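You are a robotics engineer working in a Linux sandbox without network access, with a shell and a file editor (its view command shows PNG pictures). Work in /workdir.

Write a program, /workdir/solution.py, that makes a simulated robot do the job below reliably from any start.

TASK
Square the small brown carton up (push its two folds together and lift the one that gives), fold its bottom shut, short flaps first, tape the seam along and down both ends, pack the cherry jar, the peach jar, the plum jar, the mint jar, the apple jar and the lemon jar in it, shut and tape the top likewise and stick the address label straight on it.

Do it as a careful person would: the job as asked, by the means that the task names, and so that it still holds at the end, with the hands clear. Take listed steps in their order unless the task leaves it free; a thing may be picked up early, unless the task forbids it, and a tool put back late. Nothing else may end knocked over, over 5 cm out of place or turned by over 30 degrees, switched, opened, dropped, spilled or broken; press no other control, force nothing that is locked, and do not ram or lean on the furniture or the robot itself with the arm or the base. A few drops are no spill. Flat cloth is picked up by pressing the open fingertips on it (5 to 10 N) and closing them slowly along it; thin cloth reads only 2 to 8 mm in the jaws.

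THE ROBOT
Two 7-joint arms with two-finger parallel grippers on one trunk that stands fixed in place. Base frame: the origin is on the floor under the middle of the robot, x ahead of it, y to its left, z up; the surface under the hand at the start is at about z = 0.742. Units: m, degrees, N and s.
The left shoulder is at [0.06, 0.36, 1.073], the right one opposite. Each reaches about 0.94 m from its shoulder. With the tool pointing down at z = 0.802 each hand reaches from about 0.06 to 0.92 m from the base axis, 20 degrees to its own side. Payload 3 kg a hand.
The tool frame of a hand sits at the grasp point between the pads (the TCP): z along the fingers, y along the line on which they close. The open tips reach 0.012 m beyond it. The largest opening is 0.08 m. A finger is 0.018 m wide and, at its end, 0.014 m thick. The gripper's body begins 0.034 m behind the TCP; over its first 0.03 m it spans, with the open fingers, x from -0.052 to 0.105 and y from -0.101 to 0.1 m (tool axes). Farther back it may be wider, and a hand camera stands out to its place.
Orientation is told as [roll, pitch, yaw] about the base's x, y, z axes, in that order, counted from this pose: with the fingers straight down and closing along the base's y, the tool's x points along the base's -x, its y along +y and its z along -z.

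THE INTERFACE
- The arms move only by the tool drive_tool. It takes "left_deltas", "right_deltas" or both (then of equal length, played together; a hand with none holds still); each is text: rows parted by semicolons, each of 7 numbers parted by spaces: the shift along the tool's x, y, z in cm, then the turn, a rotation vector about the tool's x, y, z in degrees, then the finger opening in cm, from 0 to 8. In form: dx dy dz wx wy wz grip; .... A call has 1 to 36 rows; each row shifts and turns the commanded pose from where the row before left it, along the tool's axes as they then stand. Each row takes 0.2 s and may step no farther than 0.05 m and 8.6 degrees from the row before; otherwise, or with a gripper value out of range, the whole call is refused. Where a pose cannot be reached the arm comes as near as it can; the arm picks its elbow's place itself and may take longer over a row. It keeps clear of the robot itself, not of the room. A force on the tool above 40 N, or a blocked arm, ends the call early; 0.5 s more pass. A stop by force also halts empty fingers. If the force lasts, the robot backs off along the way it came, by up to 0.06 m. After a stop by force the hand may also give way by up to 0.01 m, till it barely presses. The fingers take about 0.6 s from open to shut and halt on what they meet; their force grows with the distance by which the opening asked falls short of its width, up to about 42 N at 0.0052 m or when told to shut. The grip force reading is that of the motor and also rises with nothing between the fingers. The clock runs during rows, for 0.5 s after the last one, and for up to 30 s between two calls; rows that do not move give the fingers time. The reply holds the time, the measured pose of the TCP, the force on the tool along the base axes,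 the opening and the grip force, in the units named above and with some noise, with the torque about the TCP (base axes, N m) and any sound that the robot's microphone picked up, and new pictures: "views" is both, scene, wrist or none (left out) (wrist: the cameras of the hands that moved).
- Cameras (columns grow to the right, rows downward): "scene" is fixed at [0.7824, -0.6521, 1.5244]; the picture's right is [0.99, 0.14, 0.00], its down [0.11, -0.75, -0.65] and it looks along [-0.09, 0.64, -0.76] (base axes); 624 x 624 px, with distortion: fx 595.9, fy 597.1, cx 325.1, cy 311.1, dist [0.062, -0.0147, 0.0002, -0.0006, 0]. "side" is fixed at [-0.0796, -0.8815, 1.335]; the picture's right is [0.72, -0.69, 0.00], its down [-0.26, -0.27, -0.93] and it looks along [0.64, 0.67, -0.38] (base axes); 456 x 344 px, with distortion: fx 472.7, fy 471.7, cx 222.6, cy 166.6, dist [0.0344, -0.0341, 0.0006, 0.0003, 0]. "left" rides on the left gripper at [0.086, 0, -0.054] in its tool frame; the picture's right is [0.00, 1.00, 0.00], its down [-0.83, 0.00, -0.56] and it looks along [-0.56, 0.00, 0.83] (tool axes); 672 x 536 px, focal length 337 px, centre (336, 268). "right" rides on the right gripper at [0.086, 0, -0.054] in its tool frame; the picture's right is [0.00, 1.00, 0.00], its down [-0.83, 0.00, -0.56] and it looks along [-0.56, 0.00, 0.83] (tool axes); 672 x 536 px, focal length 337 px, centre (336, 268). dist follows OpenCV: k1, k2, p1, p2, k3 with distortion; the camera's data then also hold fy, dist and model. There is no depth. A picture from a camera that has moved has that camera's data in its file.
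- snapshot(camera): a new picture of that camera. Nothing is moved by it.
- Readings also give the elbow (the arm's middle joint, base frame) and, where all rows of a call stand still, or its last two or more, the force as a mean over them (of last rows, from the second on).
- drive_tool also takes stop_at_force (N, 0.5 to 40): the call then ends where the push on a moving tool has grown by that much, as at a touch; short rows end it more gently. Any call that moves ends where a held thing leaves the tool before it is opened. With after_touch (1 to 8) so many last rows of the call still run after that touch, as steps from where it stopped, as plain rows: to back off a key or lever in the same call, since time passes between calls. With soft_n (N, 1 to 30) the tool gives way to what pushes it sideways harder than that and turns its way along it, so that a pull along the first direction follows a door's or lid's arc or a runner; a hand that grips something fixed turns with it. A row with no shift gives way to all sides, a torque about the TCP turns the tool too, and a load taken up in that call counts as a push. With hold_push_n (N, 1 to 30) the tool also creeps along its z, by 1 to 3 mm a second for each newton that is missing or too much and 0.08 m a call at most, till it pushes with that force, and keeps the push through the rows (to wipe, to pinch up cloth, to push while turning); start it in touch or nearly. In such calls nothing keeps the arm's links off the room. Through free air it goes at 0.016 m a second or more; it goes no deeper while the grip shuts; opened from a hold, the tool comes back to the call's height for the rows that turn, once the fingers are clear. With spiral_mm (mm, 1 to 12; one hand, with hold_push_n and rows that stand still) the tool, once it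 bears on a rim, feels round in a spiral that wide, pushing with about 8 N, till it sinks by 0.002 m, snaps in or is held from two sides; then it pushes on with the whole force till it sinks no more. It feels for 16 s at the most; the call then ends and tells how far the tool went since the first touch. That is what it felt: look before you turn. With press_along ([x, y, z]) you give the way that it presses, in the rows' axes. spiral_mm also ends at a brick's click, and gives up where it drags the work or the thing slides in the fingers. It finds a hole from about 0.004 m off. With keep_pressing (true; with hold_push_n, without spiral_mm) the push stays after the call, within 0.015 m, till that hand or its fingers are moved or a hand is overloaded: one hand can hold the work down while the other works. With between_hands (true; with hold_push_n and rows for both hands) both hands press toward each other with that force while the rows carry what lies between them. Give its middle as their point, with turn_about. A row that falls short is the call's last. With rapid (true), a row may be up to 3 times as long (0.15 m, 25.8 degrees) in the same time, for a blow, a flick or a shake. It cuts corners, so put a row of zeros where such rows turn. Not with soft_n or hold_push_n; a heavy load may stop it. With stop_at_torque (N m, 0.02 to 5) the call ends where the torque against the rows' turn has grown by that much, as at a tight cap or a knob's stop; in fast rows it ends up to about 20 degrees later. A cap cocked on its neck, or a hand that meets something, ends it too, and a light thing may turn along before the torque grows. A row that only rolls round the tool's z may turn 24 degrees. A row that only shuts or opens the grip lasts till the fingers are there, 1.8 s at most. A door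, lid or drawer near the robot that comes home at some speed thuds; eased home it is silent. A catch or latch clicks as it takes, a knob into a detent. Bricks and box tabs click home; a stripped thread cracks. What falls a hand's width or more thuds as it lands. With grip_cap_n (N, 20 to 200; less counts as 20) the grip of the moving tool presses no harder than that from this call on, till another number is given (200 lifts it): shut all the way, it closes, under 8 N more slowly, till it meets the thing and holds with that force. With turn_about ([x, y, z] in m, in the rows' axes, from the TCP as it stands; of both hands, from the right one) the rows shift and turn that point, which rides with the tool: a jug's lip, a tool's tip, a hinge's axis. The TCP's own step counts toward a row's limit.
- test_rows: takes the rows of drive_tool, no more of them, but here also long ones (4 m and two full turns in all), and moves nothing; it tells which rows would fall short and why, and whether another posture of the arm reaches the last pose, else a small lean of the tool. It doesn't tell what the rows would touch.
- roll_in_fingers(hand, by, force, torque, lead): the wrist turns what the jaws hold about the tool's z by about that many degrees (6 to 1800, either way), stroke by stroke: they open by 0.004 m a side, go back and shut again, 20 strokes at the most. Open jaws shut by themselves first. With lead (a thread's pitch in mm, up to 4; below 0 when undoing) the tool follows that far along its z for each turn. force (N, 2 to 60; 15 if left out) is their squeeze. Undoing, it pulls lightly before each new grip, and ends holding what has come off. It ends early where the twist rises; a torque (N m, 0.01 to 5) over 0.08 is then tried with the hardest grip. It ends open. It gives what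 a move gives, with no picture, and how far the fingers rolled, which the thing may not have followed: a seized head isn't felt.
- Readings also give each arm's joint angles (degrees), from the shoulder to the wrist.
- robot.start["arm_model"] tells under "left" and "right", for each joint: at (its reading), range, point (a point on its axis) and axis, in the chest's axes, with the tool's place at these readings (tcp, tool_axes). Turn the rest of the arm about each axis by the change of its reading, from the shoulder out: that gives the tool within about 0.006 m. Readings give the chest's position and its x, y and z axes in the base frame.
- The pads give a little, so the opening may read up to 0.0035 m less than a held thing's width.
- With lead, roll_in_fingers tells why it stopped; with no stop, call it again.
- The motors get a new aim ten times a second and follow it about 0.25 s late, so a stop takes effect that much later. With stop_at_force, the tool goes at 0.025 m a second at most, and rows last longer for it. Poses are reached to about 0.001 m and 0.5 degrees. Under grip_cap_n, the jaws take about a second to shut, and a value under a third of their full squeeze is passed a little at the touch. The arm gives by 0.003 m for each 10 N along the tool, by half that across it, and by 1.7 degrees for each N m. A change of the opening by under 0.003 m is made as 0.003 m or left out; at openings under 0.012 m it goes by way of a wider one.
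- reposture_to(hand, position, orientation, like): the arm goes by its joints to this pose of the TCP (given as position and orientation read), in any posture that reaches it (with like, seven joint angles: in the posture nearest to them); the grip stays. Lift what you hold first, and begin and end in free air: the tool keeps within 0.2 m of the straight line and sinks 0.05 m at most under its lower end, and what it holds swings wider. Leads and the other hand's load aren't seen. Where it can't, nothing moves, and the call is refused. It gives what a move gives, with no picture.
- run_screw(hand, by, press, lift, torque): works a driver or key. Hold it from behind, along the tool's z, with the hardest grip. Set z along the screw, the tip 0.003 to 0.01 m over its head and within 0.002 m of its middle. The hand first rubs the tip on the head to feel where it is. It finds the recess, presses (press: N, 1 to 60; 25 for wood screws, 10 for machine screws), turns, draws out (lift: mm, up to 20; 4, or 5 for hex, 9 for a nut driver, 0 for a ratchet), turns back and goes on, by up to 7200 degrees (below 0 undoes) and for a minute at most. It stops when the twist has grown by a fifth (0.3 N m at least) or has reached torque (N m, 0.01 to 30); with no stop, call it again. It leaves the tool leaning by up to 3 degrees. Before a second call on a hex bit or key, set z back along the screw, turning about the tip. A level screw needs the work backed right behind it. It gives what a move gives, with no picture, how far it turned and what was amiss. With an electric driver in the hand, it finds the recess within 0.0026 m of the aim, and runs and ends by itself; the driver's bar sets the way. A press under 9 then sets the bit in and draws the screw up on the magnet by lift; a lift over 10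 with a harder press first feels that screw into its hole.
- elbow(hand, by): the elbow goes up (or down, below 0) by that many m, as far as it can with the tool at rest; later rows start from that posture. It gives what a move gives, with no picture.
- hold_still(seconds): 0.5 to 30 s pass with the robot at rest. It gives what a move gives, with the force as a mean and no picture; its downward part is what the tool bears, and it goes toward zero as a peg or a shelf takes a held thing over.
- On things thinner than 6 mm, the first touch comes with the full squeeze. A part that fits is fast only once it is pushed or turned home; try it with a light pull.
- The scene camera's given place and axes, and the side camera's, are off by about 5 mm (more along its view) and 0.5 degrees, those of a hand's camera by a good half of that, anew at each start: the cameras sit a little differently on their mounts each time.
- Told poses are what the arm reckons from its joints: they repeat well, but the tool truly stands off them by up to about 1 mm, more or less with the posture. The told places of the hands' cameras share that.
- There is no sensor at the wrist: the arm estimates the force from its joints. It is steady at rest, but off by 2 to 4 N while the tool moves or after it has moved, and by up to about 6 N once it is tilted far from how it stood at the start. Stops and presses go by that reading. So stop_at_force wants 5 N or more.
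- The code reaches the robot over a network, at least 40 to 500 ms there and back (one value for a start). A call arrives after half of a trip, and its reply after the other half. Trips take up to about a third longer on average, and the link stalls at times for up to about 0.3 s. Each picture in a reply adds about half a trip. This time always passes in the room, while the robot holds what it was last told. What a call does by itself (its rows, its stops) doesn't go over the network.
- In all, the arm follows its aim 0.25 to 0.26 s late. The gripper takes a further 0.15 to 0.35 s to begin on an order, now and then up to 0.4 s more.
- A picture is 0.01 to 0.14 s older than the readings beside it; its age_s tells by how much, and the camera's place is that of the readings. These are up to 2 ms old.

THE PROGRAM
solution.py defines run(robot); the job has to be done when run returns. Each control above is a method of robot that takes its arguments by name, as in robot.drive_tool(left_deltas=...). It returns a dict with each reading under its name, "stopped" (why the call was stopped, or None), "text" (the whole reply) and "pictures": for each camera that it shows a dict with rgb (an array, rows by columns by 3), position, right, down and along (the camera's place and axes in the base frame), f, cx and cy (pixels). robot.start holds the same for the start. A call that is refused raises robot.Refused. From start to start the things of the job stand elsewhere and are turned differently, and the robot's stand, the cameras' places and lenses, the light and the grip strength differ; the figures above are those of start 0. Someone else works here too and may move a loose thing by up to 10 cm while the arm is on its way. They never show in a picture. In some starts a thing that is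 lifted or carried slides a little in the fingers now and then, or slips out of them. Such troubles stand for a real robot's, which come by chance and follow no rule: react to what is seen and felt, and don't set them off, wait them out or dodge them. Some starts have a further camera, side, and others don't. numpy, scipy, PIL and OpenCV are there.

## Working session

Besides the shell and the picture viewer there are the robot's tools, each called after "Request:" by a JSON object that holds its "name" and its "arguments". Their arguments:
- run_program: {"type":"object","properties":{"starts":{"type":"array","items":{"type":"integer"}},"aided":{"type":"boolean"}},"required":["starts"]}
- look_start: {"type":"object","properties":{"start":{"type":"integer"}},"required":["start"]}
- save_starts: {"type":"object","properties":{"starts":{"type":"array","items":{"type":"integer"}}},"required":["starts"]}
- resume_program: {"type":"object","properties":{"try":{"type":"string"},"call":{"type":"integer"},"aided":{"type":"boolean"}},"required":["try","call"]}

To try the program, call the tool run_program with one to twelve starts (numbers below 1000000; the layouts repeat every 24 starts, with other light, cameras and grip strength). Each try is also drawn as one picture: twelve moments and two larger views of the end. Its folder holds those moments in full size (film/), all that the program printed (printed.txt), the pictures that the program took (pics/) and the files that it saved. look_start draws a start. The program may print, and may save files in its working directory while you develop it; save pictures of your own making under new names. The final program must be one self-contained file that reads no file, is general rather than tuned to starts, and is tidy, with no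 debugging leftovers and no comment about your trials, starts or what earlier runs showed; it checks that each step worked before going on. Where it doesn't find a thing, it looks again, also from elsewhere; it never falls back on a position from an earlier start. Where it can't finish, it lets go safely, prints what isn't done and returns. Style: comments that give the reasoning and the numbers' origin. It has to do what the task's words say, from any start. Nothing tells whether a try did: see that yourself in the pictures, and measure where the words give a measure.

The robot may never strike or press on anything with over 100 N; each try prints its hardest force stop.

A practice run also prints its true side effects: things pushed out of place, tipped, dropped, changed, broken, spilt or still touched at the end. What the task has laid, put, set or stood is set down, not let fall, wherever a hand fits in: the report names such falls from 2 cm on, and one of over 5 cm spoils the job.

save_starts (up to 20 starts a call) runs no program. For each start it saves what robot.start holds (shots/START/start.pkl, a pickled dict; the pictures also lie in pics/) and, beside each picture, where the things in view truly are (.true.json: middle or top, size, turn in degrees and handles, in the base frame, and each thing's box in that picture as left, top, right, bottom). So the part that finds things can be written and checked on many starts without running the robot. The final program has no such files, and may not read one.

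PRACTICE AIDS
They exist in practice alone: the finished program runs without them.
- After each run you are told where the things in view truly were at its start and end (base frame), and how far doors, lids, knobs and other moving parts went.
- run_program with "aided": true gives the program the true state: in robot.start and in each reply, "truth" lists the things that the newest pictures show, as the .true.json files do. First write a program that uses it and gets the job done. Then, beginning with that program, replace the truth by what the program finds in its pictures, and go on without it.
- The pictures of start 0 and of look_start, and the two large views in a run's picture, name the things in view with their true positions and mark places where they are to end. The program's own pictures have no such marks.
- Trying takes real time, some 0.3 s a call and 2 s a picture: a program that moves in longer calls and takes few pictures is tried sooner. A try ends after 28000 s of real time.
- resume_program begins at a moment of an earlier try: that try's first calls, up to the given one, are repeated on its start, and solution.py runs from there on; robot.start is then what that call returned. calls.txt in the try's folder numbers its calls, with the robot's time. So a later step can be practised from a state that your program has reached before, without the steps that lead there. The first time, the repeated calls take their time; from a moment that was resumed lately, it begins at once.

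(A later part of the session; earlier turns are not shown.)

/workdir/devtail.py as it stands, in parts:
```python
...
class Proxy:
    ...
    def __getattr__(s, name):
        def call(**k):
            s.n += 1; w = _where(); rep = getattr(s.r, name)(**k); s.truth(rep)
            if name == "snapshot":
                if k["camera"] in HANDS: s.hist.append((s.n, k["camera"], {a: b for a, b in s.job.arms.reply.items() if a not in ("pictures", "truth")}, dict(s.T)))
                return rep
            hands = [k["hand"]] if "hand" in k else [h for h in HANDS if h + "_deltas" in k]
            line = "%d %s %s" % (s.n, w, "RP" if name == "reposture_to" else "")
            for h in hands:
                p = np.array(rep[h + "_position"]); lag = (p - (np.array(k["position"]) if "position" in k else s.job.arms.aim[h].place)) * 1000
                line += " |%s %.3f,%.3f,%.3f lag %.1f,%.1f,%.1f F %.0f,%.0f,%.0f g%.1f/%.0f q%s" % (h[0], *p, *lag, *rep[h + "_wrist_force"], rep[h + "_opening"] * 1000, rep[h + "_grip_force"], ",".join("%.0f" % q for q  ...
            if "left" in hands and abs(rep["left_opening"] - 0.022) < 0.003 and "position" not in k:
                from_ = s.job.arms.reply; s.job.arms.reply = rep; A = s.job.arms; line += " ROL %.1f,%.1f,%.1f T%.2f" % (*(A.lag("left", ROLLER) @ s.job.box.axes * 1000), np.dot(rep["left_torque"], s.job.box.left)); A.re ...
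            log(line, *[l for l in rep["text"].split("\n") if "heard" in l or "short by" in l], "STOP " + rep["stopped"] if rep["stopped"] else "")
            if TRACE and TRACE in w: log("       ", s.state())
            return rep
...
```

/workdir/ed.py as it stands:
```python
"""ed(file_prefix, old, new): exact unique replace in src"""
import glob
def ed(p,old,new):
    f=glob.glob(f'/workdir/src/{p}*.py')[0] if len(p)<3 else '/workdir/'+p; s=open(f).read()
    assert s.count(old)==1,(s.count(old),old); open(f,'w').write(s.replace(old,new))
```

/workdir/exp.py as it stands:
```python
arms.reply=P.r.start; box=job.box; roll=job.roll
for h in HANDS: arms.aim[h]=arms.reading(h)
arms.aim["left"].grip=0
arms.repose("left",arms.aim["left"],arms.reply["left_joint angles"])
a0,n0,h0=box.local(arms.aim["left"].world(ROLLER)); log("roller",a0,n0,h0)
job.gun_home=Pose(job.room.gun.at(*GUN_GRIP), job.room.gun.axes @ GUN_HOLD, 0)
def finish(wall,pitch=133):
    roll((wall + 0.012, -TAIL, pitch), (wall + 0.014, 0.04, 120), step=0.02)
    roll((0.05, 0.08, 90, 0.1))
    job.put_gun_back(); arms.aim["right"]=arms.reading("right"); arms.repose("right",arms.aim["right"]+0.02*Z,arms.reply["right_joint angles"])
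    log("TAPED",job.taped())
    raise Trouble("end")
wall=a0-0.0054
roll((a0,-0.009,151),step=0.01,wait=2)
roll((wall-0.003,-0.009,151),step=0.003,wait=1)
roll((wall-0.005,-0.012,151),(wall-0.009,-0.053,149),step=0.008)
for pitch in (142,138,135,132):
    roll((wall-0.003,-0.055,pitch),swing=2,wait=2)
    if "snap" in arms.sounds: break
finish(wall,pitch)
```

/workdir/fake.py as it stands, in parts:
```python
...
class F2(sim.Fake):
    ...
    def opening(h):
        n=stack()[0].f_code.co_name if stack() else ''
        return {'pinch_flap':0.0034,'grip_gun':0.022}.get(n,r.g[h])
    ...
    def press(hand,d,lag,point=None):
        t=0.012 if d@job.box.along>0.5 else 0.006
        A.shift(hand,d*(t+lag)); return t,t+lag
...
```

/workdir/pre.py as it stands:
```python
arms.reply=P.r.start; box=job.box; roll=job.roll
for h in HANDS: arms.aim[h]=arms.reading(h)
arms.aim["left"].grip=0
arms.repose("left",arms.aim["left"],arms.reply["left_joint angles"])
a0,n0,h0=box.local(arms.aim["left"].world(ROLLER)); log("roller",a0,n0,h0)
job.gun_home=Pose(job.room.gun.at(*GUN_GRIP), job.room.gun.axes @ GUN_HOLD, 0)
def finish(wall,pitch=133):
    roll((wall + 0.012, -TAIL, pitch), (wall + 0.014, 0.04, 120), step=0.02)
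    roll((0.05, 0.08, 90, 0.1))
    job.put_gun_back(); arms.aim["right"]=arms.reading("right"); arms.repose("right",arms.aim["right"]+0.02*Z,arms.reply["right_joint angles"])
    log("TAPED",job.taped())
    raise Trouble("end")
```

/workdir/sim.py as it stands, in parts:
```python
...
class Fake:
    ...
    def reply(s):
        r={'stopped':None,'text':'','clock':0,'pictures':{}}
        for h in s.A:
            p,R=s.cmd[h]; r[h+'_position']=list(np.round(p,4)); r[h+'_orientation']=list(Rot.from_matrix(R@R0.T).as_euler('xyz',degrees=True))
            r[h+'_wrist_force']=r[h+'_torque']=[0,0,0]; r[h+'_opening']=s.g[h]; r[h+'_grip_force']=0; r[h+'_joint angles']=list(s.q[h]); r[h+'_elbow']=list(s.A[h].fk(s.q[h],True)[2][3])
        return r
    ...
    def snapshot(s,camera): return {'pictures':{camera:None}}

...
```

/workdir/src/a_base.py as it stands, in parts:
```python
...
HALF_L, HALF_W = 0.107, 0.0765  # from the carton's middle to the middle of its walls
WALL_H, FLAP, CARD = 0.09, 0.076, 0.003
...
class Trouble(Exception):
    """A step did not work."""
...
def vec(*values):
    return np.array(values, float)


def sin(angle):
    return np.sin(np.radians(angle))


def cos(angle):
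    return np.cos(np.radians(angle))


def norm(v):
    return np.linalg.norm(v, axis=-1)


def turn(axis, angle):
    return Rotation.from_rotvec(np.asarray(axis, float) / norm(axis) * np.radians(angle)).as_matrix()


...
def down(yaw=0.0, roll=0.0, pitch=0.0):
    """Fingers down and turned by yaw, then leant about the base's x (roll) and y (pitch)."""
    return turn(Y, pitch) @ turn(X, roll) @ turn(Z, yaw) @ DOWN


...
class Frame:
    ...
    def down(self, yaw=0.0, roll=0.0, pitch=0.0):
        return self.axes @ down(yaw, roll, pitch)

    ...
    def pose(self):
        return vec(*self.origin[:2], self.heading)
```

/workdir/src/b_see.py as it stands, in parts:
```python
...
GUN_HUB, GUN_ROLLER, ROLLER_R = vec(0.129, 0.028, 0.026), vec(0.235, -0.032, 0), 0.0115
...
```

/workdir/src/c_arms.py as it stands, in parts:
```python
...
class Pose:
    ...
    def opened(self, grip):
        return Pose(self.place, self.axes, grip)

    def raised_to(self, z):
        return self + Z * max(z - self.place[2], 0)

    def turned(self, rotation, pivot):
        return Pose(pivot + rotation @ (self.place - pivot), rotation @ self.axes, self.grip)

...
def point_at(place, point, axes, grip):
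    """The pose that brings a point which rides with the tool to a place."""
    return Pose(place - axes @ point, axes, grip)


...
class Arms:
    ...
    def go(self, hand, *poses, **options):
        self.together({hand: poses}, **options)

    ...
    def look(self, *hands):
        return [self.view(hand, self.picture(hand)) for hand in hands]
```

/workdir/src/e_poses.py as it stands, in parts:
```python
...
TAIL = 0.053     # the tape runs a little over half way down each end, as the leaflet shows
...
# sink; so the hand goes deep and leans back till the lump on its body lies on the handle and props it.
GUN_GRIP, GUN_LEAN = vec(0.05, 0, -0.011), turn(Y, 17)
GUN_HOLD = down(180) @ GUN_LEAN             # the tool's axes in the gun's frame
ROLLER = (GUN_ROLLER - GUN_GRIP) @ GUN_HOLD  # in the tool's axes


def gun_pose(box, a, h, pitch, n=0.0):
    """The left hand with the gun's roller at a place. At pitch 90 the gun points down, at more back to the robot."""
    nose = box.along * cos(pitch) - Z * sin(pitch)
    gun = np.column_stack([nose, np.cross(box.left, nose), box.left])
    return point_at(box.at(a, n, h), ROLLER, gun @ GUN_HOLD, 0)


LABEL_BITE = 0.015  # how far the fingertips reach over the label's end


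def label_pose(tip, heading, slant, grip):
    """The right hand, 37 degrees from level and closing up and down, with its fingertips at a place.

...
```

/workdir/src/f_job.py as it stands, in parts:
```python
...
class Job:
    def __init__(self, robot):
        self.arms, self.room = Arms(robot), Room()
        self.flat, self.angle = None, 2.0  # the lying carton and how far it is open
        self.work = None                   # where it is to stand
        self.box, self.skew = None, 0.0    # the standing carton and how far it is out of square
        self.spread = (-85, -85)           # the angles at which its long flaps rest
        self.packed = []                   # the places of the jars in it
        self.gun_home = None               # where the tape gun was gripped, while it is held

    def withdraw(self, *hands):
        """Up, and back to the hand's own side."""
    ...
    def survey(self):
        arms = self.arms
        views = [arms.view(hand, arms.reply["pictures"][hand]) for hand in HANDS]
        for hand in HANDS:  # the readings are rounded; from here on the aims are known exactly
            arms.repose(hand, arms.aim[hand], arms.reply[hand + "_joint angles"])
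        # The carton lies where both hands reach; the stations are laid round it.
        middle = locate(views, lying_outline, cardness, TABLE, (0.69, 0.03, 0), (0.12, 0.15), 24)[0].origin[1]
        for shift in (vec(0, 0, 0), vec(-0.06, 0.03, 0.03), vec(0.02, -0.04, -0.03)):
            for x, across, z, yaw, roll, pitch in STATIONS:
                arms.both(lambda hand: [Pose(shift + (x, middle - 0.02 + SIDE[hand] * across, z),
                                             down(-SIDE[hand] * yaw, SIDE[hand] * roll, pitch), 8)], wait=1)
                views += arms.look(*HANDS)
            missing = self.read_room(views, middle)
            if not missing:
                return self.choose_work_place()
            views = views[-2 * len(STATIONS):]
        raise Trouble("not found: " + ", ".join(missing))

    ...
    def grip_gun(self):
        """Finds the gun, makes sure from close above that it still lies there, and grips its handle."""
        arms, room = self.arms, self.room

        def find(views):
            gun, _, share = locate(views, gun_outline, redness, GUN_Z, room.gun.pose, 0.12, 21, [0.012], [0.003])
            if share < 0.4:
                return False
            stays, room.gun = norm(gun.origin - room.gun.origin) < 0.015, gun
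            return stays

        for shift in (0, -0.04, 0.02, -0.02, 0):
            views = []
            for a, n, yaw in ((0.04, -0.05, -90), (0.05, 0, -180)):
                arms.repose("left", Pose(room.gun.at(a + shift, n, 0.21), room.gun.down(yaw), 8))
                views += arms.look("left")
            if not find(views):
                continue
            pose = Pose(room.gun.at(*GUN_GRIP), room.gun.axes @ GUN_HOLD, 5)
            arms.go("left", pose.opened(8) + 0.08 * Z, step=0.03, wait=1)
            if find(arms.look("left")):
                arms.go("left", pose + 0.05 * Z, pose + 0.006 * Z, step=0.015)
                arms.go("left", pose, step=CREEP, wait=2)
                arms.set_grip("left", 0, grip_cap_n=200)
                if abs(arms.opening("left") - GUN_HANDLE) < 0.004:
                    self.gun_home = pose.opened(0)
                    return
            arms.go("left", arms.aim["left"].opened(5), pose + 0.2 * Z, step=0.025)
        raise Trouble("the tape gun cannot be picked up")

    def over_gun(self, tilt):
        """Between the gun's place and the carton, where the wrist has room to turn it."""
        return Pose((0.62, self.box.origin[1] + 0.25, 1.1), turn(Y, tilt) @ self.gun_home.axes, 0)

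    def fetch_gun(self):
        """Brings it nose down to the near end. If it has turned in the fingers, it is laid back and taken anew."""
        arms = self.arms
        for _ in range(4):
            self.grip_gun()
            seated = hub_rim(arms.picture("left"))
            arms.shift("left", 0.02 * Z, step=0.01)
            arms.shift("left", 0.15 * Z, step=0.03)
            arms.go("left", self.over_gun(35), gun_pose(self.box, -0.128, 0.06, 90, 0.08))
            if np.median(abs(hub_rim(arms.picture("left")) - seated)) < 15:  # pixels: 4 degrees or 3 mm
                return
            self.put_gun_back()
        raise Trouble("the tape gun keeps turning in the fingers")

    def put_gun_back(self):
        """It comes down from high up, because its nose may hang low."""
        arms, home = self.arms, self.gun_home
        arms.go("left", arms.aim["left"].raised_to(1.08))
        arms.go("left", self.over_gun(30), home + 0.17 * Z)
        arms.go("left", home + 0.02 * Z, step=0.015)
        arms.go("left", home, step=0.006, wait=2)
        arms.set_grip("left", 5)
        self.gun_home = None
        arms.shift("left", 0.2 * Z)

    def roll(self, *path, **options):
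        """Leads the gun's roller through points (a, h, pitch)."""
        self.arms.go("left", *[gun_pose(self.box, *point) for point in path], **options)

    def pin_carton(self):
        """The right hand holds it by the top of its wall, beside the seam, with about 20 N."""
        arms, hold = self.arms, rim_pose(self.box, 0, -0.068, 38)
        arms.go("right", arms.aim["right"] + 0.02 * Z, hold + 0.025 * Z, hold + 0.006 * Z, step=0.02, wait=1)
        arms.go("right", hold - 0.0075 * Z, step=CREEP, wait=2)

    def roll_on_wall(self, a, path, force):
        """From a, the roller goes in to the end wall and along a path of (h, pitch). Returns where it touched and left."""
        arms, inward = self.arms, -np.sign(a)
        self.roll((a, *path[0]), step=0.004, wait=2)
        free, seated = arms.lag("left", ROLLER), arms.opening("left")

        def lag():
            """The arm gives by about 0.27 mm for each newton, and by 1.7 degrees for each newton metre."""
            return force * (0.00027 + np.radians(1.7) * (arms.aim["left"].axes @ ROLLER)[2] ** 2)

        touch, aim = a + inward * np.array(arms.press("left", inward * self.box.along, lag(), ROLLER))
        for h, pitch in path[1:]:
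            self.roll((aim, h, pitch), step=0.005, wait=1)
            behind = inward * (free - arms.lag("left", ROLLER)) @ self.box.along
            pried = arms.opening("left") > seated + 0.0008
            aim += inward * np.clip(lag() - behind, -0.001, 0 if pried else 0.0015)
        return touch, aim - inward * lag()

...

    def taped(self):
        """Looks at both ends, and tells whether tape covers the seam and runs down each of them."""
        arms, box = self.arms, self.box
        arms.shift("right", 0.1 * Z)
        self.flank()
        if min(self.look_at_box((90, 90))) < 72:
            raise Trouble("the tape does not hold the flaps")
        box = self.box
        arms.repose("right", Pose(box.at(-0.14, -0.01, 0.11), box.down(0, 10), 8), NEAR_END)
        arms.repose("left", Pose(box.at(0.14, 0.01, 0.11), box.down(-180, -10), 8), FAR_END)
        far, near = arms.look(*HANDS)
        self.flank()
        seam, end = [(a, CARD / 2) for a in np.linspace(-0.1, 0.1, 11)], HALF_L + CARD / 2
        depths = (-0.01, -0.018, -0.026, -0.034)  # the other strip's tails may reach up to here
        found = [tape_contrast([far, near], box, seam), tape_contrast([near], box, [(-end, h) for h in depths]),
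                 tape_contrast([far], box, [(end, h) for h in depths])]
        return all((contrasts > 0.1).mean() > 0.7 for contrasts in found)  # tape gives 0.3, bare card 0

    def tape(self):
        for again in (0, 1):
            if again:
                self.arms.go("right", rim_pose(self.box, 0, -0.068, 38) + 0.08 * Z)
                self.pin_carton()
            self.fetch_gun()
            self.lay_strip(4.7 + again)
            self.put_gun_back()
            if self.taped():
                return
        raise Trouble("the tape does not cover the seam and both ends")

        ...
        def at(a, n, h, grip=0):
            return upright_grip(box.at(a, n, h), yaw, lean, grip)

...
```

Request:
{"name": "resume_program", "arguments": {"try": "061_start15", "call": 181, "aided": true}}

```text
start 15: the program ran to its end; ended at 398 s after 63 calls; force stops 0; side effects: none; picture: runs/075_start15/film.png
truly, at the start (base frame, m): small brown carton middle [0.716, 0.075, 0.744], turned -98.0 degrees; cherry jar middle [0.644, 0.244, 0.77], turned -100.0 degrees; small brown carton inside top [0.677, 0.081, 0.82], turned -98.0 degrees; peach jar middle [0.715, 0.25, 0.77], turned -105.0 degrees; plum jar middle [0.807, 0.246, 0.77], turned -125.0 degrees; mint jar middle [0.658, -0.206, 0.77], turned 28.0 degrees; apple jar middle [0.616, -0.326, 0.77], turned 69.0 degrees; lemon jar middle [0.793, -0.223, 0.77], turned -15.0 degrees; address label middle [0.76, -0.345, 0.817], turned -90.0 degrees; small brown carton left bottom flap middle [0.642, 0.116, 0.75], turned to 0.0 degrees (shut 90.0, open 0.0); small brown carton front bottom flap middle [0.633, 0.087, 0.744], turned to 0.0 degrees (shut 90.0, open 0.0);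 small brown carton left wall middle [0.721, 0.105, 0.75], turned to 2.0 degrees (shut 90.0, open 0.0); red tape gun middle [0.799, 0.408, 0.771], turned 13.0 degrees; small brown carton right bottom flap middle [0.611, -0.092, 0.746], turned to -0.0 degrees (shut 90.0, open 0.0); small brown carton back bottom flap middle [0.612, -0.061, 0.753], turned to 0.0 degrees (shut 90.0, open 0.0); small brown carton left top flap middle [0.8, 0.093, 0.75], turned to 0.0 degrees (shut 90.0, open 0.0)
truly, at the end (base frame, m): small brown carton middle [0.656, -0.031, 0.863], turned 22.0 degrees; cherry jar middle [0.59, 0.235, 0.77], turned -103.0 degrees; small brown carton inside top [0.627, 0.041, 0.903], turned 22.0 degrees; peach jar middle [0.59, 0.305, 0.77], turned -139.0 degrees; plum jar middle [0.59, 0.376, 0.77], turned -77.0 degrees; mint jar middle [0.59, -0.236, 0.77], turned 35.0 degrees; apple jar middle [0.616, -0.326, 0.77], turned 69.0 degrees; lemon jar middle [0.648, -0.385, 0.77], turned -88.0 degrees; address label middle [0.76, -0.345, 0.817], turned -90.0 degrees; small brown carton front bottom flap middle [0.641, 0.005, 0.909], turned to 90.3 degrees (shut 90.0, open 0.0); small brown carton back bottom flap middle [0.611, 0.076, 0.909], turned to 90.2 degrees (shut 90.0, open 0.0); small brown carton back wall middle [0.596, 0.111, 0.863], turned to 89.5 degrees (shut 90.0, open 0.0); small brown carton right bottom flap middle [0.69, 0.066, 0.905], turned to 89.9 degrees (shut 90.0, open 0.0); small brown carton left bottom flap middle [0.562, 0.015, 0.905], turned to 89.9 degrees (shut 90.0, open 0.0); small brown carton right wall middle [0.725, 0.081, 0.863], turned to 90.5 degrees (shut 90.0, open 0.0); small brown carton left wall middle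 [0.527, 0.0, 0.863], turned to 90.5 degrees (shut 90.0, open 0.0)
truly, parts that move: small brown carton left bottom flap turns from 90 (shut) to 0 (open) degrees: 0 at the start, 0 to 111.8 on the way, 89.9 at the end; small brown carton front bottom flap turns from 90 (shut) to 0 (open) degrees: 0 at the start, -148.7 to 90.3 on the way, 90.3 at the end; small brown carton left wall turns from 90 (shut) to 0 (open) degrees: 2 at the start, 2 to 135 on the way, 90.5 at the end; small brown carton right bottom flap turns from 90 (shut) to 0 (open) degrees: -0 at the start, -0 to 109.6 on the way, 89.9 at the end; small brown carton back bottom flap turns from 90 (shut) to 0 (open) degrees: 0 at the start, -149.2 to 90.3 on the way, 90.2 at the end; small brown carton left top flap turns from 90 (shut) to 0 (open) degrees: 0 at the start, -1.3 to 0 on the way, -1.3 at the end; small brown carton right wall turns from 90 (shut) to 0 (open) degrees: 2 at the start, 2 to 135 on the way, 90.5 at the end; small brown carton right top flap turns from 90 (shut) to 0 (open) degrees: -0 at the start, -0 to 0.8 on the way, 0.8 at the end
```

```bash
cd /workdir && W=90 ./D 075_start15 | grep -v "RP\|LOC" | sed -n 10,62p
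```

```text
194 1316  F -2,-1,-3 g22.1/38 ROL 1.8,1.4,0.6 T-0.08 
  HUB [316 308 300 292 284 274 266 254 244 240]
196 1335  F -2,-2,-3 g22.1/38 ROL 0.2,1.0,-0.0 T-0.00 
197 1335  F -2,-2,-2 g22.1/38 ROL 0.4,0.4,-0.1 T-0.03 
198 1353  F -2,-2,-2 g22.1/38 ROL 0.2,0.6,-0.1 T-0.03 
199 1353  F -5,-4,-2 g22.1/38 ROL -1.0,0.8,-0.3 T0.22 
200 1353  F -7,-4,-1 g22.1/38 ROL -4.7,0.6,-1.9 T0.66 
201 1335  F -6,-2,-2 g22.1/38 ROL -4.4,1.8,-2.3 T0.72 
202 1335  F -6,-2,-3 g22.1/38 ROL -4.7,1.8,-2.5 T0.84 heard: rip 
203 1335  F -7,-3,-4 g22.1/38 ROL -4.8,1.1,-2.6 T0.82 
204 1335  F -7,-4,-3 g22.1/38 ROL -4.7,1.4,-2.4 T0.80 heard: rip 
205 1335  F -3,-2,-2 g22.1/38 ROL 1.3,1.3,0.3 T-0.10 heard: rip 
206 1380  F -2,-1,4 g22.1/38 ROL 0.4,1.2,1.7 T-0.19 
207 1380  F -3,-0,7 g22.1/38 ROL 0.3,1.0,3.3 T-0.12 
208 1335  F -4,-2,7 g22.1/38 ROL -1.1,1.5,3.1 T0.15 heard: rip 
209 1340  |r .652,-.024,.931 lag 0.2,-0.8,0.1 F 2,-2,1 g80.0/0 
210 1341  |r .652,-.023,.927 lag 0.1,-0.5,9.2 F -4,-4,20 g79.8/0 
211 1335  F -3,-2,3 g21.9/38 ROL -1.0,1.4,2.2 T0.25 heard: rip, rip, rip, rip 
212 1335  F -3,-2,-2 g22.1/38 ROL 1.0,1.9,-0.3 T-0.29 heard: rip 
213 1335  F -3,-2,-2 g22.1/38 ROL 0.9,1.2,-0.8 T-0.29 
214 1353  F -2,-0,-1 g22.1/38 ROL 1.8,1.1,-0.6 T-0.30 
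215 1353  F 1,0,-2 g22.1/38 ROL 4.3,1.4,-1.1 T-0.64 
216 1335  F 1,0,-1 g22.1/38 ROL 4.3,1.4,-1.0 T-0.73 heard: rip 
217 1335  F 1,-0,-2 g22.1/38 ROL 4.7,1.7,-1.6 T-0.85 
218 1335  F 1,1,-0 g22.1/38 ROL 5.0,1.9,-1.4 T-0.98 heard: rip 
219 1335  F 1,0,-1 g22.1/38 ROL 4.6,2.1,-1.0 T-0.89 
220 1335  F -1,0,-2 g22.1/38 ROL 2.8,1.9,-0.9 T-0.61 
221 1335  F -1,1,-2 g22.1/38 ROL 1.6,2.0,-0.8 T-0.55 
222 1335  F 1,-0,-1 g22.1/38 ROL 2.0,2.2,1.1 T-0.43 heard: snap 
223 1335  F -1,-1,-2 g22.1/38 ROL 1.4,1.6,-0.3 T-0.20 
224 1335  F -2,-2,-3 g22.1/38 ROL -0.2,2.0,0.3 T-0.15 
225 1325  F -2,-2,-3 g22.1/38 ROL 0.8,1.9,-0.2 T-0.18 
226 1326  F -1,-0,-4 g22.1/38 ROL 0.7,-0.2,-2.4 T0.16 
227 1327  F -1,1,-4 g22.1/38 ROL 0.3,0.4,-0.0 T0.33 
228 1328  F -0,-0,0 g22.1/38 ROL 0.4,0.7,1.2 T0.20 
229 1329  F -0,-0,0 g49.9/0 
230 1331  F -0,1,-1 g49.9/0 
231 1403  |r .652,-.024,1.018 lag 0.4,-0.9,0.2 F 1,-3,-1 g80.0/0 
234 960  F -0,2,2 g80.0/0 |r .675,-.080,1.059 lag 0.2,-0.2,0.5 F 2,-0,1 g80.0/0 
       .6260 .0405 .8630 psi 22.2 
  TAPE [29. 28. 29. 30. 31. 33. 33. 30. 27. 26. 26.]
  TAPE [36. 34. 35. 34.]
  TAPE [34. 36. 36. 37.]
     .6260 .0405 .8630 psi 22.2 
== END OK t 398
```

```bash
cd /workdir && cat pre.py - > exp.py <<'E'
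wall=a0-0.0054
def pried(h,pitch,by,a=None):
    p=gun_pose(box,wall if a is None else a,h,pitch); return p.turned(turn(box.left,by),p.place)
roll((a0,-0.012,143),step=0.01,wait=2)
roll((wall,-0.012,143),step=0.003,wait=1)
for by in (2,4,6,9,12,15):
    arms.go("left",pried(-0.012,143,by),swing=1,wait=2)
for k in range(1,5):
    arms.go("left",pried(-0.012-0.0105*k,143,15+0.7*k),step=0.005,wait=1)
arms.go("left",pried(-0.054,143,18,wall+0.02),step=0.005,wait=1)
arms.look("left"); P.snapshot(camera="scene")
raise Trouble("end")
E
EXP=exp.py ./mk 5 061_start20:5
```

```text
('061_start20', 5) resume call 151
```

Request:
{"name": "resume_program", "arguments": {"try": "071_start20", "call": 185, "aided": true}}

```text
start 20: the program ran to its end; ended at 358 s after 15 calls; force stops 0; side effects: gift carton front bottom is still touched; gift gun is still touched; picture: runs/076_start20/film.png
truly, at the start (base frame, m): cherry jar middle [0.628, 0.261, 0.77], turned 161.0 degrees; small brown carton inside top [0.679, 0.086, 0.82], turned -97.0 degrees; peach jar middle [0.729, 0.295, 0.77], turned -90.0 degrees; plum jar middle [0.823, 0.292, 0.77], turned -84.0 degrees; mint jar middle [0.674, -0.364, 0.77], turned 160.0 degrees; apple jar middle [0.633, -0.207, 0.77], turned 70.0 degrees; lemon jar middle [0.755, -0.215, 0.77], turned -62.0 degrees; address label middle [0.757, -0.335, 0.817], turned -90.0 degrees; label feeder middle [0.783, -0.335, 0.779], turned -90.0 degrees; small brown carton left bottom flap middle [0.643, 0.121, 0.75], turned to 0.0 degrees (shut 90.0, open 0.0); small brown carton front bottom flap middle [0.636, 0.091, 0.744], turned to 0.0 degrees (shut 90.0, open 0.0); small brown carton right wall middle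 [0.697, -0.098, 0.746], turned to 2.0 degrees (shut 90.0, open 0.0); small brown carton right bottom flap middle [0.618, -0.088, 0.746], turned to -0.0 degrees (shut 90.0, open 0.0); small brown carton back wall middle [0.701, -0.068, 0.753], turned to 178.0 degrees (shut 90.0, open 0.0); small brown carton back bottom flap middle [0.618, -0.058, 0.753], turned to 0.0 degrees (shut 90.0, open 0.0); small brown carton right top flap middle [0.777, -0.107, 0.746], turned to -0.0 degrees (shut 90.0, open 0.0)
truly, at the end (base frame, m): small brown carton middle [0.638, -0.044, 0.863], turned 17.0 degrees; cherry jar middle [0.592, 0.232, 0.77], turned 157.0 degrees; small brown carton inside top [0.616, 0.029, 0.903], turned 17.0 degrees; peach jar middle [0.593, 0.302, 0.77], turned -128.0 degrees; plum jar middle [0.823, 0.292, 0.77], turned -84.0 degrees; mint jar middle [0.674, -0.364, 0.77], turned 160.0 degrees; apple jar middle [0.592, -0.238, 0.77], turned 68.0 degrees; lemon jar middle [0.755, -0.215, 0.77], turned -62.0 degrees; address label middle [0.757, -0.335, 0.817], turned -90.0 degrees; small brown carton front bottom flap middle [0.627, -0.008, 0.909], turned to 90.3 degrees (shut 90.0, open 0.0); red tape gun middle [0.815, 0.094, 0.976], turned -164.0 degrees; small brown carton right bottom flap middle [0.681, 0.049, 0.905], turned to 90.0 degrees (shut 90.0, open 0.0); small brown carton left bottom flap middle [0.549, 0.008, 0.905], turned to 90.0 degrees (shut 90.0, open 0.0); small brown carton back bottom flap middle [0.603, 0.065, 0.909], turned to 90.3 degrees (shut 90.0, open 0.0); small brown carton left wall middle [0.513, -0.003, 0.863], turned to 90.4 degrees (shut 90.0, open 0.0); small brown carton right wall middle [0.717, 0.061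, 0.863], turned to 90.4 degrees (shut 90.0, open 0.0)
truly, parts that move: small brown carton left bottom flap turns from 90 (shut) to 0 (open) degrees: 0 at the start, 0 to 90 on the way, 90 at the end; small brown carton front bottom flap turns from 90 (shut) to 0 (open) degrees: 0 at the start, 0 to 90.3 on the way, 90.3 at the end; small brown carton right wall turns from 90 (shut) to 0 (open) degrees: 2 at the start, 2 to 90.4 on the way, 90.4 at the end; small brown carton right bottom flap turns from 90 (shut) to 0 (open) degrees: -0 at the start, -0 to 90 on the way, 90 at the end; small brown carton back wall turns from 90 (shut) to 0 (open) degrees: 178 at the start, 178 to 178 on the way, 178 at the end; small brown carton back bottom flap turns from 90 (shut) to 0 (open) degrees: 0 at the start, 0 to 90.3 on the way, 90.3 at the end; small brown carton right top flap turns from 90 (shut) to 0 (open) degrees: -0 at the start, -0 to -0 on the way, -0 at the end; small brown carton left wall turns from 90 (shut) to 0 (open) degrees: 90.3 at the start, 90.3 to 90.4 on the way, 90.4 at the end
```

```bash
cd /workdir && W=100 ./D 076_start20 | head -30
```

```text
resumed from 061_start20 5
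152  RP F 2,1,-2 g22.1/25 
roller .12782365052265257 .0008400309789099407 -.011203818770261663
153 1335  F 4,1,-5 g22.1/25 ROL -0.2,0.5,0.3 T-0.26 
154 1335  F 1,2,-2 g22.1/25 ROL 0.4,0.6,0.3 T-0.38 
155   F 4,2,-4 g22.1/25 ROL 3.5,0.4,-1.3 T-0.61 
156   F 3,2,-4 g22.6/25 ROL 4.7,0.3,-1.9 T-0.78 heard: rip 
157   F 4,4,-2 g23.3/24 ROL 5.0,0.4,-2.1 T-0.85 
158   F 4,4,-2 g24.5/25 ROL 5.2,0.5,-2.6 T-0.85 
159   F 5,5,-2 g25.7/25 
160   F 7,2,-2 g26.9/25 
161   F 7,3,-3 g27.1/24 heard: rip 
162   F 6,2,-1 g27.4/25 
163   F 6,3,-1 g27.6/25 heard: rip 
164   F 7,3,-2 g28.1/25 
165   F -0,2,-2 g28.1/25 left hand out of reach, approached as far as the arm can: row 3 (row 3: the
== TROUBLE left hand out of reach, approached as far as the arm can: row 3 (row 3: the arm is stretc
     .6150 .0290 .8630 psi 17.4 
```

```bash
cd /workdir && sed -n 3,18p runs/076_start20/log.txt | cut -c1-170; ls runs/076_start20/pics | tail -4; grep -o "left_torque[^]]*]" runs/076_start20/calls.txt | tail -3; tail -3 runs/076_start20/calls.txt | cut -c1-300
```

```text
roller 0.12782365052265257 0.0008400309789099407 -0.011203818770261663
153 roll:1335  |l 0.862,0.095,1.033 lag 0.1,0.2,0.0 F 4,1,-5 g22.1/25 q-5,65,25,46,62,70,-51 ROL -0.2,0.5,0.3 T-0.26 
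154 roll:1335  |l 0.857,0.093,1.034 lag 0.3,0.6,0.2 F 1,2,-2 g22.1/25 q-5,63,25,50,62,69,-52 ROL 0.4,0.6,0.3 T-0.38 
155   |l 0.859,0.094,1.034 lag 1.7,1.3,0.2 F 4,2,-4 g22.1/25 q-5,64,26,49,62,70,-51 ROL 3.5,0.4,-1.3 T-0.61 
156   |l 0.859,0.094,1.034 lag 1.9,1.5,0.7 F 3,2,-4 g22.6/25 q-5,64,26,48,62,70,-49 ROL 4.7,0.3,-1.9 T-0.78 heard: rip 
157   |l 0.860,0.094,1.034 lag 2.5,1.6,0.4 F 4,4,-2 g23.3/24 q-5,65,26,48,62,70,-47 ROL 5.0,0.4,-2.1 T-0.85 
158   |l 0.859,0.095,1.034 lag 2.4,1.9,0.3 F 4,4,-2 g24.5/25 q-5,65,26,47,63,71,-44 ROL 5.2,0.5,-2.6 T-0.85 
159   |l 0.860,0.095,1.034 lag 2.7,2.0,0.3 F 5,5,-2 g25.7/25 q-5,67,26,45,63,72,-41 
160   |l 0.860,0.095,1.034 lag 2.6,2.1,0.2 F 7,2,-2 g26.9/25 q-5,67,26,45,63,73,-39 
161   |l 0.860,0.095,1.023 lag 2.6,2.2,0.2 F 7,3,-3 g27.1/24 q-5,69,26,43,63,74,-38 heard: rip 
162   |l 0.860,0.095,1.013 lag 2.5,2.1,0.9 F 6,2,-1 g27.4/25 q-5,70,26,43,63,73,-39 
163   |l 0.860,0.096,1.003 lag 2.9,2.9,0.9 F 6,3,-1 g27.6/25 q-5,71,26,42,63,74,-38 heard: rip 
164   |l 0.859,0.095,0.992 lag 2.3,2.5,0.2 F 7,3,-2 g28.1/25 q-4,72,26,41,63,74,-39 
165   |l 0.866,0.096,0.991 lag -9.9,-2.7,-0.7 F -0,2,-2 g28.1/25 q-1,83,28,22,59,78,-30 left hand out of reach, approached as far as the arm can: row 3 (row 3: the arm is
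== TROUBLE left hand out of reach, approached as far as the arm can: row 3 (row 3: the arm is stretched; short by 0.006 m ['<module>:22', 'go:555', 'together:579', 'note:
    TRUTH box 0.6150 0.0290 0.8630 psi 17.4 age 0 ctn [0.638, -0.044, 0.863] y17.0 t90 lebo 90 frbo 90 riwa 90 ribo 90 babo 90 lewa 90
240_scene.json
240_scene.png
198 356.2 s drive_tool
199 357.5 s drive_tool
200 357.7 s snapshot
```

```bash
cd /workdir
python3 - <<'E'
from ed import ed
ed('e','''GUN_GRIP, GUN_LEAN = vec(0.05, 0, -0.011), turn(Y, 17)
GUN_HOLD = down(180) @ GUN_LEAN             # the tool's axes in the gun's frame
ROLLER = (GUN_ROLLER - GUN_GRIP) @ GUN_HOLD  # in the tool's axes


def gun_pose(box, a, h, pitch, n=0.0):
    """The left hand with the gun's roller at a place. At pitch 90 the gun points down, at more back to the robot."""
    nose = box.along * cos(pitch) - Z * sin(pitch)
    gun = np.column_stack([nose, np.cross(box.left, nose), box.left])
    return point_at(box.at(a, n, h), ROLLER, gun @ GUN_HOLD, 0)
''','''GUN_GRIP, GUN_LEAN = vec(0.05, 0, -0.011), turn(Y, 17)
WEDGE = 0.0004  # a handle that sits askew opens the fingers by this much for each degree


def gun_hold(askew):
    """The tool's axes in the gun's frame, and the roller's place in the tool's axes."""
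    axes = turn(Z, askew) @ down(180) @ GUN_LEAN
    return axes, (GUN_ROLLER - GUN_GRIP) @ axes


def gun_pose(box, askew, a, h, pitch, n=0.0):
    """The left hand with the gun's roller at a place. At pitch 90 the gun points down, at more back to the robot."""
    pitch = max(pitch, 74 - askew)  # the wrist turns no farther
    nose = box.along * cos(pitch) - Z * sin(pitch)
    axes, roller = gun_hold(askew)
    return point_at(box.at(a, n, h), roller, np.column_stack([nose, np.cross(box.left, nose), box.left]) @ axes, 0)
''')
ed('f','''        self.gun_home = None               # where the tape gun was gripped, while it is held
''','''        self.gun_home = None               # where the tape gun was gripped, while it is held
        self.seated, self.askew = 0.0, 0.0  # the fingers' opening then, and how far its handle has turned since
''')
ed('f','room.gun.axes @ GUN_HOLD, 5)','room.gun.axes @ gun_hold(0)[0], 5)')
ed('f','''                    self.gun_home = pose.opened(0)
''','''                    self.gun_home, self.seated, self.askew = pose.opened(0), arms.opening("left"), 0.0
''')
ed('f','gun_pose(self.box, -0.128, 0.06, 90, 0.08))','gun_pose(self.box, 0, -0.128, 0.06, 90, 0.08))')
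ed('f','''        arms, home = self.arms, self.gun_home
        arms.go("left", arms.aim["left"].raised_to(1.08))
        arms.go("left", self.over_gun(30), home + 0.17 * Z)
        arms.go("left", home + 0.02 * Z, step=0.015)
''','''        arms = self.arms
        arms.go("left", arms.aim["left"].raised_to(1.08))
        arms.go("left", self.over_gun(30), self.gun_home + 0.17 * Z)
        self.feel_handle()
        home = self.gun_home.turned(turn(Z, self.askew), self.gun_home.place)
        arms.go("left", home + 0.15 * Z, home + 0.02 * Z, step=0.015)
''')
ed('f','''        self.arms.go("left", *[gun_pose(self.box, *point) for point in path], **options)
''','''        self.arms.go("left", *[gun_pose(self.box, self.askew, *point) for point in path], **options)

    def feel_handle(self, side=0):
        """Reads from the fingers' opening how far the handle sits askew, to this side or the same as before."""
        self.askew = (side or np.sign(self.askew)) * max(self.arms.opening("left") - self.seated, 0) / WEDGE
''')
s=open('src/f_job.py').read()
i=s.index('    def roll_on_wall'); j=s.index('    def taped')
s=s[:i]+'''    def roll_on_wall(self, a, heights, pitch, force):
        """From a, the roller goes in to the end wall and along it. Returns where it touched and whether tape stuck.

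        Tape that sticks is heard to rip off the roll, about every 15 mm. That takes some 4 N at the roller, which is
        all that a grip of 25 N can give through so long a lever. So a weak hand is turned askew on the handle:
        its fingers then wedge it, with a leverage that grows by 3 % for each degree.
        """
        arms, inward = self.arms, -np.sign(a)

        def lag():
            return inward * arms.lag("left", gun_hold(self.askew)[1]) @ self.box.along

        def wanted():
            """The arm gives by about 0.27 mm for each newton, and by 1.7 degrees for each newton metre."""
            return force * (0.00027 + np.radians(1.7) * (arms.aim["left"].axes @ gun_hold(self.askew)[1])[2] ** 2)

        self.roll((a, heights[0], pitch), step=0.004, wait=2)
        free = lag()
        touch, aim = a + inward * np.array(arms.press("left", inward * self.box.along, wanted(), gun_hold(self.askew)[1]))
        wedging = np.clip(10 * force - 1.6 * arms.reply["left_grip_force"], 0, 18)  # 1 N more takes 6 N more grip
        self.askew = -inward * max(wedging, abs(self.askew))
        ripped = 0
        for h in heights:
            arms.sounds = ""
            self.roll((aim, h, pitch), step=0.005, swing=1.5, wait=1)
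            ripped += h != heights[0] and "rip" in arms.sounds
            aim += inward * np.clip(wanted() - free + lag(), -0.001, 0.0015)
        self.feel_handle(-inward)
        return touch, ripped > 0

    def lay_strip(self, force):
        """Up the near wall, along the seam and down the far wall, where the blade cuts the tape."""
        arms, roll = self.arms, self.roll
        end, heights = HALF_L + CARD / 2 + ROLLER_R, np.linspace(-0.011, -TAIL, 5)
        for more in (0, 0.5, 1, 1.5):
            roll((-end - 0.02, 0.03, 90), (-end - 0.02, -TAIL, 74))
            near, stuck = self.roll_on_wall(-end - 0.012, heights[::-1], 74, force + more)
            self.askew = 0.0  # eased off, the fingers pull the handle straight again
            roll((near, heights[0], 74), step=0.005, wait=3)
            self.feel_handle(-1)
            # Under load the roller locks on the edge, so it is eased round it.
            roll((near + 0.003, 0.001, 78), (near + 0.005, 0.009, 85), (near + 0.011, 0.015, 92),
                 (near + 0.021, 0.018, 100), step=0.008, swing=4, wait=2)
            self.feel_handle()
            if stuck:
                break
        else:
            raise Trouble("the tape does not take")
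        roll((near + 0.021, 0.018, 100), step=0.008, wait=2)
        top = 0.018 - arms.press("left", -Z, 0.003, gun_hold(0)[1])[1]
        roll((near + 0.044, top, 100), step=0.008, wait=1)
        self.pin_carton()  # the tape now holds the flaps
        # The gun tips back on the way: below 135 degrees its blade would cut the tape at the far wall.
        # The arm's reach, and lower down the leaflet, allow no more than 143.
        far = near + 2 * end
        roll((0, top, 104), (0.046, top, 118), (far - 0.029, top, 143), step=0.012, swing=5)
        roll((far - 0.016, top - 0.001, 143), (far - 0.004, top, 143), (far + 0.005, 0.004, 143), step=0.005)
        for more in (0, 1):
            self.feel_handle()
            wall, stuck = self.roll_on_wall(far + 0.007, heights, 143, force + more)
            if stuck:
                break
            roll((wall + 0.005, -TAIL, 141), step=0.005)
        # Tipped forward, the blade meets the tape. The roller eases off and goes on a little, which keeps that taut.
        arms.sounds = ""
        for k, pitch in enumerate(range(137, 116, -4)):
            roll((wall - 0.002 + 0.001 * k, -TAIL - 0.002 * (k + 1), pitch), swing=2, wait=2)
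            if "snap" in arms.sounds or norm(arms.lag("left")) > 0.005:  # or the gun's frame bears on the carton
                break
        roll((wall + 0.012, -TAIL, pitch), (wall + 0.014, 0.04, 115), step=0.02)
        roll((0.05, 0.08, 90, 0.1))

'''+s[j:]
s=s.replace('self.lay_strip(4.7 + again)','self.lay_strip(5.2 + again)')
open('src/f_job.py','w').write(s)
d=open('devtail.py').read()
d=d.replace('abs(rep["left_opening"] - 0.022) < 0.003','s.job.gun_home is not None').replace('A.lag("left", ROLLER)','A.lag("left", gun_hold(s.job.askew)[1])').replace('" ROL %.1f,%.1f,%.1f T%.2f" % (','" K%.0f ROL %.1f,%.1f,%.1f T%.2f" % (s.job.askew, ')
open('devtail.py','w').write(d)
E
grep -n "GUN_HOLD\|ROLLER\b" src/*.py sim.py fake.py | grep -v GUN_ROLLER | head; ./mk 5 061_start20:5
```

```text
('061_start20', 5) resume call 151
```

Request:
{"name": "resume_program", "arguments": {"try": "061_start20", "call": 151, "aided": true}}

```text
start 20: the program ran to its end; ended at 406 s after 71 calls; force stops 0; side effects: none; picture: runs/077_start20/film.png
truly, at the start (base frame, m): cherry jar middle [0.628, 0.261, 0.77], turned 161.0 degrees; small brown carton inside top [0.679, 0.086, 0.82], turned -97.0 degrees; peach jar middle [0.729, 0.295, 0.77], turned -90.0 degrees; plum jar middle [0.823, 0.292, 0.77], turned -84.0 degrees; mint jar middle [0.674, -0.364, 0.77], turned 160.0 degrees; apple jar middle [0.633, -0.207, 0.77], turned 70.0 degrees; lemon jar middle [0.755, -0.215, 0.77], turned -62.0 degrees; address label middle [0.757, -0.335, 0.817], turned -90.0 degrees; label feeder middle [0.783, -0.335, 0.779], turned -90.0 degrees; small brown carton left bottom flap middle [0.643, 0.121, 0.75], turned to 0.0 degrees (shut 90.0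, open 0.0); small brown carton front bottom flap middle [0.636, 0.091, 0.744], turned to 0.0 degrees (shut 90.0, open 0.0); small brown carton right wall middle [0.697, -0.098, 0.746], turned to 2.0 degrees (shut 90.0, open 0.0); small brown carton right bottom flap middle [0.618, -0.088, 0.746], turned to -0.0 degrees (shut 90.0, open 0.0); small brown carton back wall middle [0.701, -0.068, 0.753], turned to 178.0 degrees (shut 90.0, open 0.0); small brown carton back bottom flap middle [0.618, -0.058, 0.753], turned to 0.0 degrees (shut 90.0, open 0.0); small brown carton right top flap middle [0.777, -0.107, 0.746], turned to -0.0 degrees (shut 90.0, open 0.0)
truly, at the end (base frame, m): small brown carton middle [0.639, -0.045, 0.863], turned 17.0 degrees; cherry jar middle [0.592, 0.232, 0.77], turned 157.0 degrees; small brown carton inside top [0.616, 0.029, 0.903], turned 17.0 degrees; peach jar middle [0.593, 0.302, 0.77], turned -128.0 degrees; plum jar middle [0.823, 0.292, 0.77], turned -84.0 degrees; mint jar middle [0.674, -0.364, 0.77], turned 160.0 degrees; apple jar middle [0.592, -0.238, 0.77], turned 68.0 degrees; lemon jar middle [0.755, -0.215, 0.77], turned -62.0 degrees; address label middle [0.757, -0.335, 0.817], turned -90.0 degrees; small brown carton back bottom flap middle [0.603, 0.065, 0.909], turned to 90.2 degrees (shut 90.0, open 0.0); small brown carton front bottom flap middle [0.627, -0.008, 0.909], turned to 90.2 degrees (shut 90.0, open 0.0); small brown carton back wall middle [0.592, 0.102, 0.863], turned to 89.6 degrees (shut 90.0, open 0.0); small brown carton left bottom flap middle [0.55, 0.008, 0.905], turned to 89.9 degrees (shut 90.0, open 0.0); small brown carton right bottom flap middle [0.681, 0.049, 0.905], turned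 to 89.9 degrees (shut 90.0, open 0.0); small brown carton left wall middle [0.513, -0.003, 0.863], turned to 90.4 degrees (shut 90.0, open 0.0); small brown carton right wall middle [0.717, 0.061, 0.863], turned to 90.4 degrees (shut 90.0, open 0.0)
truly, parts that move: small brown carton left bottom flap turns from 90 (shut) to 0 (open) degrees: 0 at the start, 0 to 90 on the way, 89.9 at the end; small brown carton front bottom flap turns from 90 (shut) to 0 (open) degrees: 0 at the start, 0 to 90.3 on the way, 90.2 at the end; small brown carton right wall turns from 90 (shut) to 0 (open) degrees: 2 at the start, 2 to 90.4 on the way, 90.4 at the end; small brown carton right bottom flap turns from 90 (shut) to 0 (open) degrees: -0 at the start, -0 to 90 on the way, 89.9 at the end; small brown carton back wall turns from 90 (shut) to 0 (open) degrees: 178 at the start, 89.6 to 178 on the way, 89.6 at the end; small brown carton back bottom flap turns from 90 (shut) to 0 (open) degrees: 0 at the start, 0 to 90.3 on the way, 90.2 at the end; small brown carton right top flap turns from 90 (shut) to 0 (open) degrees: -0 at the start, -0 to 0.8 on the way, 0.8 at the end; small brown carton left wall turns from 90 (shut) to 0 (open) degrees: 90.3 at the start, 90.3 to 90.4 on the way, 90.4 at the end
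```

```bash
cd /workdir && W=100 ./D 077_start20 | grep -v "RP\|LOC" | sed -n 11,70p
```

```text
  HUB [282 276 276 274 270 270 268 264 260 258]
166 1344  F 2,2,-2 g22.1/25 K0 ROL -1.4,1.6,-0.2 T0.02 
167 1344  F -1,1,-5 g22.1/25 K0 ROL -0.9,1.7,0.2 T0.07 
168 1374  F 0,3,-5 g22.1/25 K0 ROL -1.1,1.0,0.5 T0.04 
169 1374  F -0,2,-5 g22.1/25 K0 ROL -1.5,1.5,-0.4 T0.11 
170 1374  F -4,1,-2 g22.1/25 K0 ROL -4.8,1.4,-0.9 T0.59 
171 1374  F -5,0,-4 g22.1/25 K0 ROL -5.2,0.9,-1.7 T0.68 
172 1374  F -5,0,-3 g22.1/25 K0 ROL -6.0,0.8,-1.3 T0.77 
173 1374  F -5,2,-3 g22.3/25 K0 ROL -5.7,0.5,-2.1 T0.75 
174 1344  F -6,1,-4 g26.6/25 K-12 ROL -6.9,-0.7,-1.8 T1.01 
175 1344  F -3,0,-4 g26.6/25 K-12 ROL -7.0,-0.1,-1.8 T1.12 
176 1344  F -3,1,-6 g26.6/25 K-12 ROL -7.3,-0.2,-1.7 T1.07 heard: rip 
177 1344  F -4,-0,-3 g26.6/25 K-12 ROL -7.2,-0.5,-1.7 T1.01 heard: rip 
178 1344  F -4,0,-4 g26.6/25 K-12 ROL -7.0,-0.2,-1.7 T1.06 heard: rip 
179 1344  F 1,1,-5 g22.1/25 K0 ROL -0.4,0.5,0.1 T0.38 
180 1344  F -0,0,4 g22.1/25 K-0 ROL 2.0,1.2,2.2 T0.01 heard: rip 
181 1344  F -0,0,4 g22.1/25 K0 ROL 2.0,1.2,2.2 T0.02 
182 1405  F -1,1,9 g22.1/25 K0 ROL 1.8,1.5,5.3 T0.04 
183 1344  F -1,2,12 g22.1/26 K0 ROL 0.9,0.8,5.4 T0.31 heard: rip 
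184 1353  |r .635,-.038,.932 lag -0.1,-0.9,0.8 F -2,2,-1 g79.9/0 
185 1354  |r .635,-.038,.926 lag 0.1,-0.7,8.1 F -7,0,19 g79.9/0 
186 1344  F 2,1,0 g22.1/25 K0 ROL -0.1,1.4,0.6 T0.19 heard: rip, rip, rip, rip 
187 1344  F 1,1,-3 g22.1/24 K0 ROL 0.9,1.6,-0.6 T-0.26 heard: rip 
188 1344  F 1,2,-2 g22.1/25 K0 ROL 0.6,2.1,-0.5 T-0.28 
189 1374  F 4,3,-4 g22.1/25 K0 ROL 1.9,1.9,-1.5 T-0.60 
190 1374  F 5,3,-1 g22.3/25 K0 ROL 2.7,1.9,-1.1 T-0.74 
191 1374  F 6,3,-2 g22.6/25 K0 ROL 3.1,2.1,-1.5 T-0.78 
192 1374  F 6,3,-2 g22.8/25 K0 ROL 3.2,2.2,-1.3 T-0.81 
193 1374  F 6,3,-3 g23.0/24 K0 ROL 3.1,2.2,-1.1 T-0.85 heard: rip 
194 1344  F 6,3,-2 g28.1/26 K13 ROL 5.9,2.5,-2.6 T-1.23 
195 1344  F 6,4,1 g28.1/25 K13 ROL 4.6,2.4,-1.4 T-1.09 
196 1344  F 5,2,-2 g28.1/25 K13 ROL 4.6,2.8,-2.3 T-1.15 heard: rip 
197 1344  F 6,4,-2 g28.1/25 K13 ROL 5.1,3.1,-1.6 T-1.00 
198 1344  F 4,2,-2 g28.1/25 K13 ROL 4.9,2.3,-1.3 T-1.09 
199 1344  F 6,3,-3 g28.1/25 K15 ROL 4.2,2.0,-1.4 T-1.06 
200 1344  F 10,3,-1 g28.1/25 K15 ROL 3.5,1.7,1.0 T-0.62 heard: snap 
201 1344  F 2,2,-3 g25.9/25 K15 ROL -0.1,3.1,-0.4 T-0.13 
202 1344  F 3,1,-5 g22.1/25 K15 ROL -0.5,2.7,0.1 T-0.09 
203 1332  F 3,1,-5 g22.1/26 K15 ROL -0.7,2.5,0.0 T-0.08 
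204 1333  F 1,0,-5 g22.1/25 K15 ROL -1.5,1.6,-1.4 T0.37 
205 1336  F 1,0,-5 g22.1/25 K0 ROL -1.1,2.0,0.4 T0.46 
206 1337  F -1,1,-6 g22.1/25 K0 ROL -1.2,1.8,0.1 T0.34 
207 1338  F -0,-0,-2 g49.9/0 K0 ROL -0.8,2.0,-0.1 T-0.03 
208 1340  F 1,-0,-2 g49.9/0 
209 1431  |r .635,-.038,1.018 lag 0.1,-0.8,0.4 F -3,2,0 g79.9/0 
212 967  F 0,1,-2 g79.9/0 |r .654,-.096,1.059 lag 0.5,-0.1,0.7 F -0,-0,-0 g79.9/0 
       .6150 .0290 .8630 psi 17.4 
  TAPE [27. 28. 29. 29. 30. 32. 31. 30. 28. 27. 27.]
  TAPE [34. 33. 34. 33.]
  TAPE [39. 39. 39. 39.]
     .6150 .0290 .8630 psi 17.4 
== END OK t 406
```

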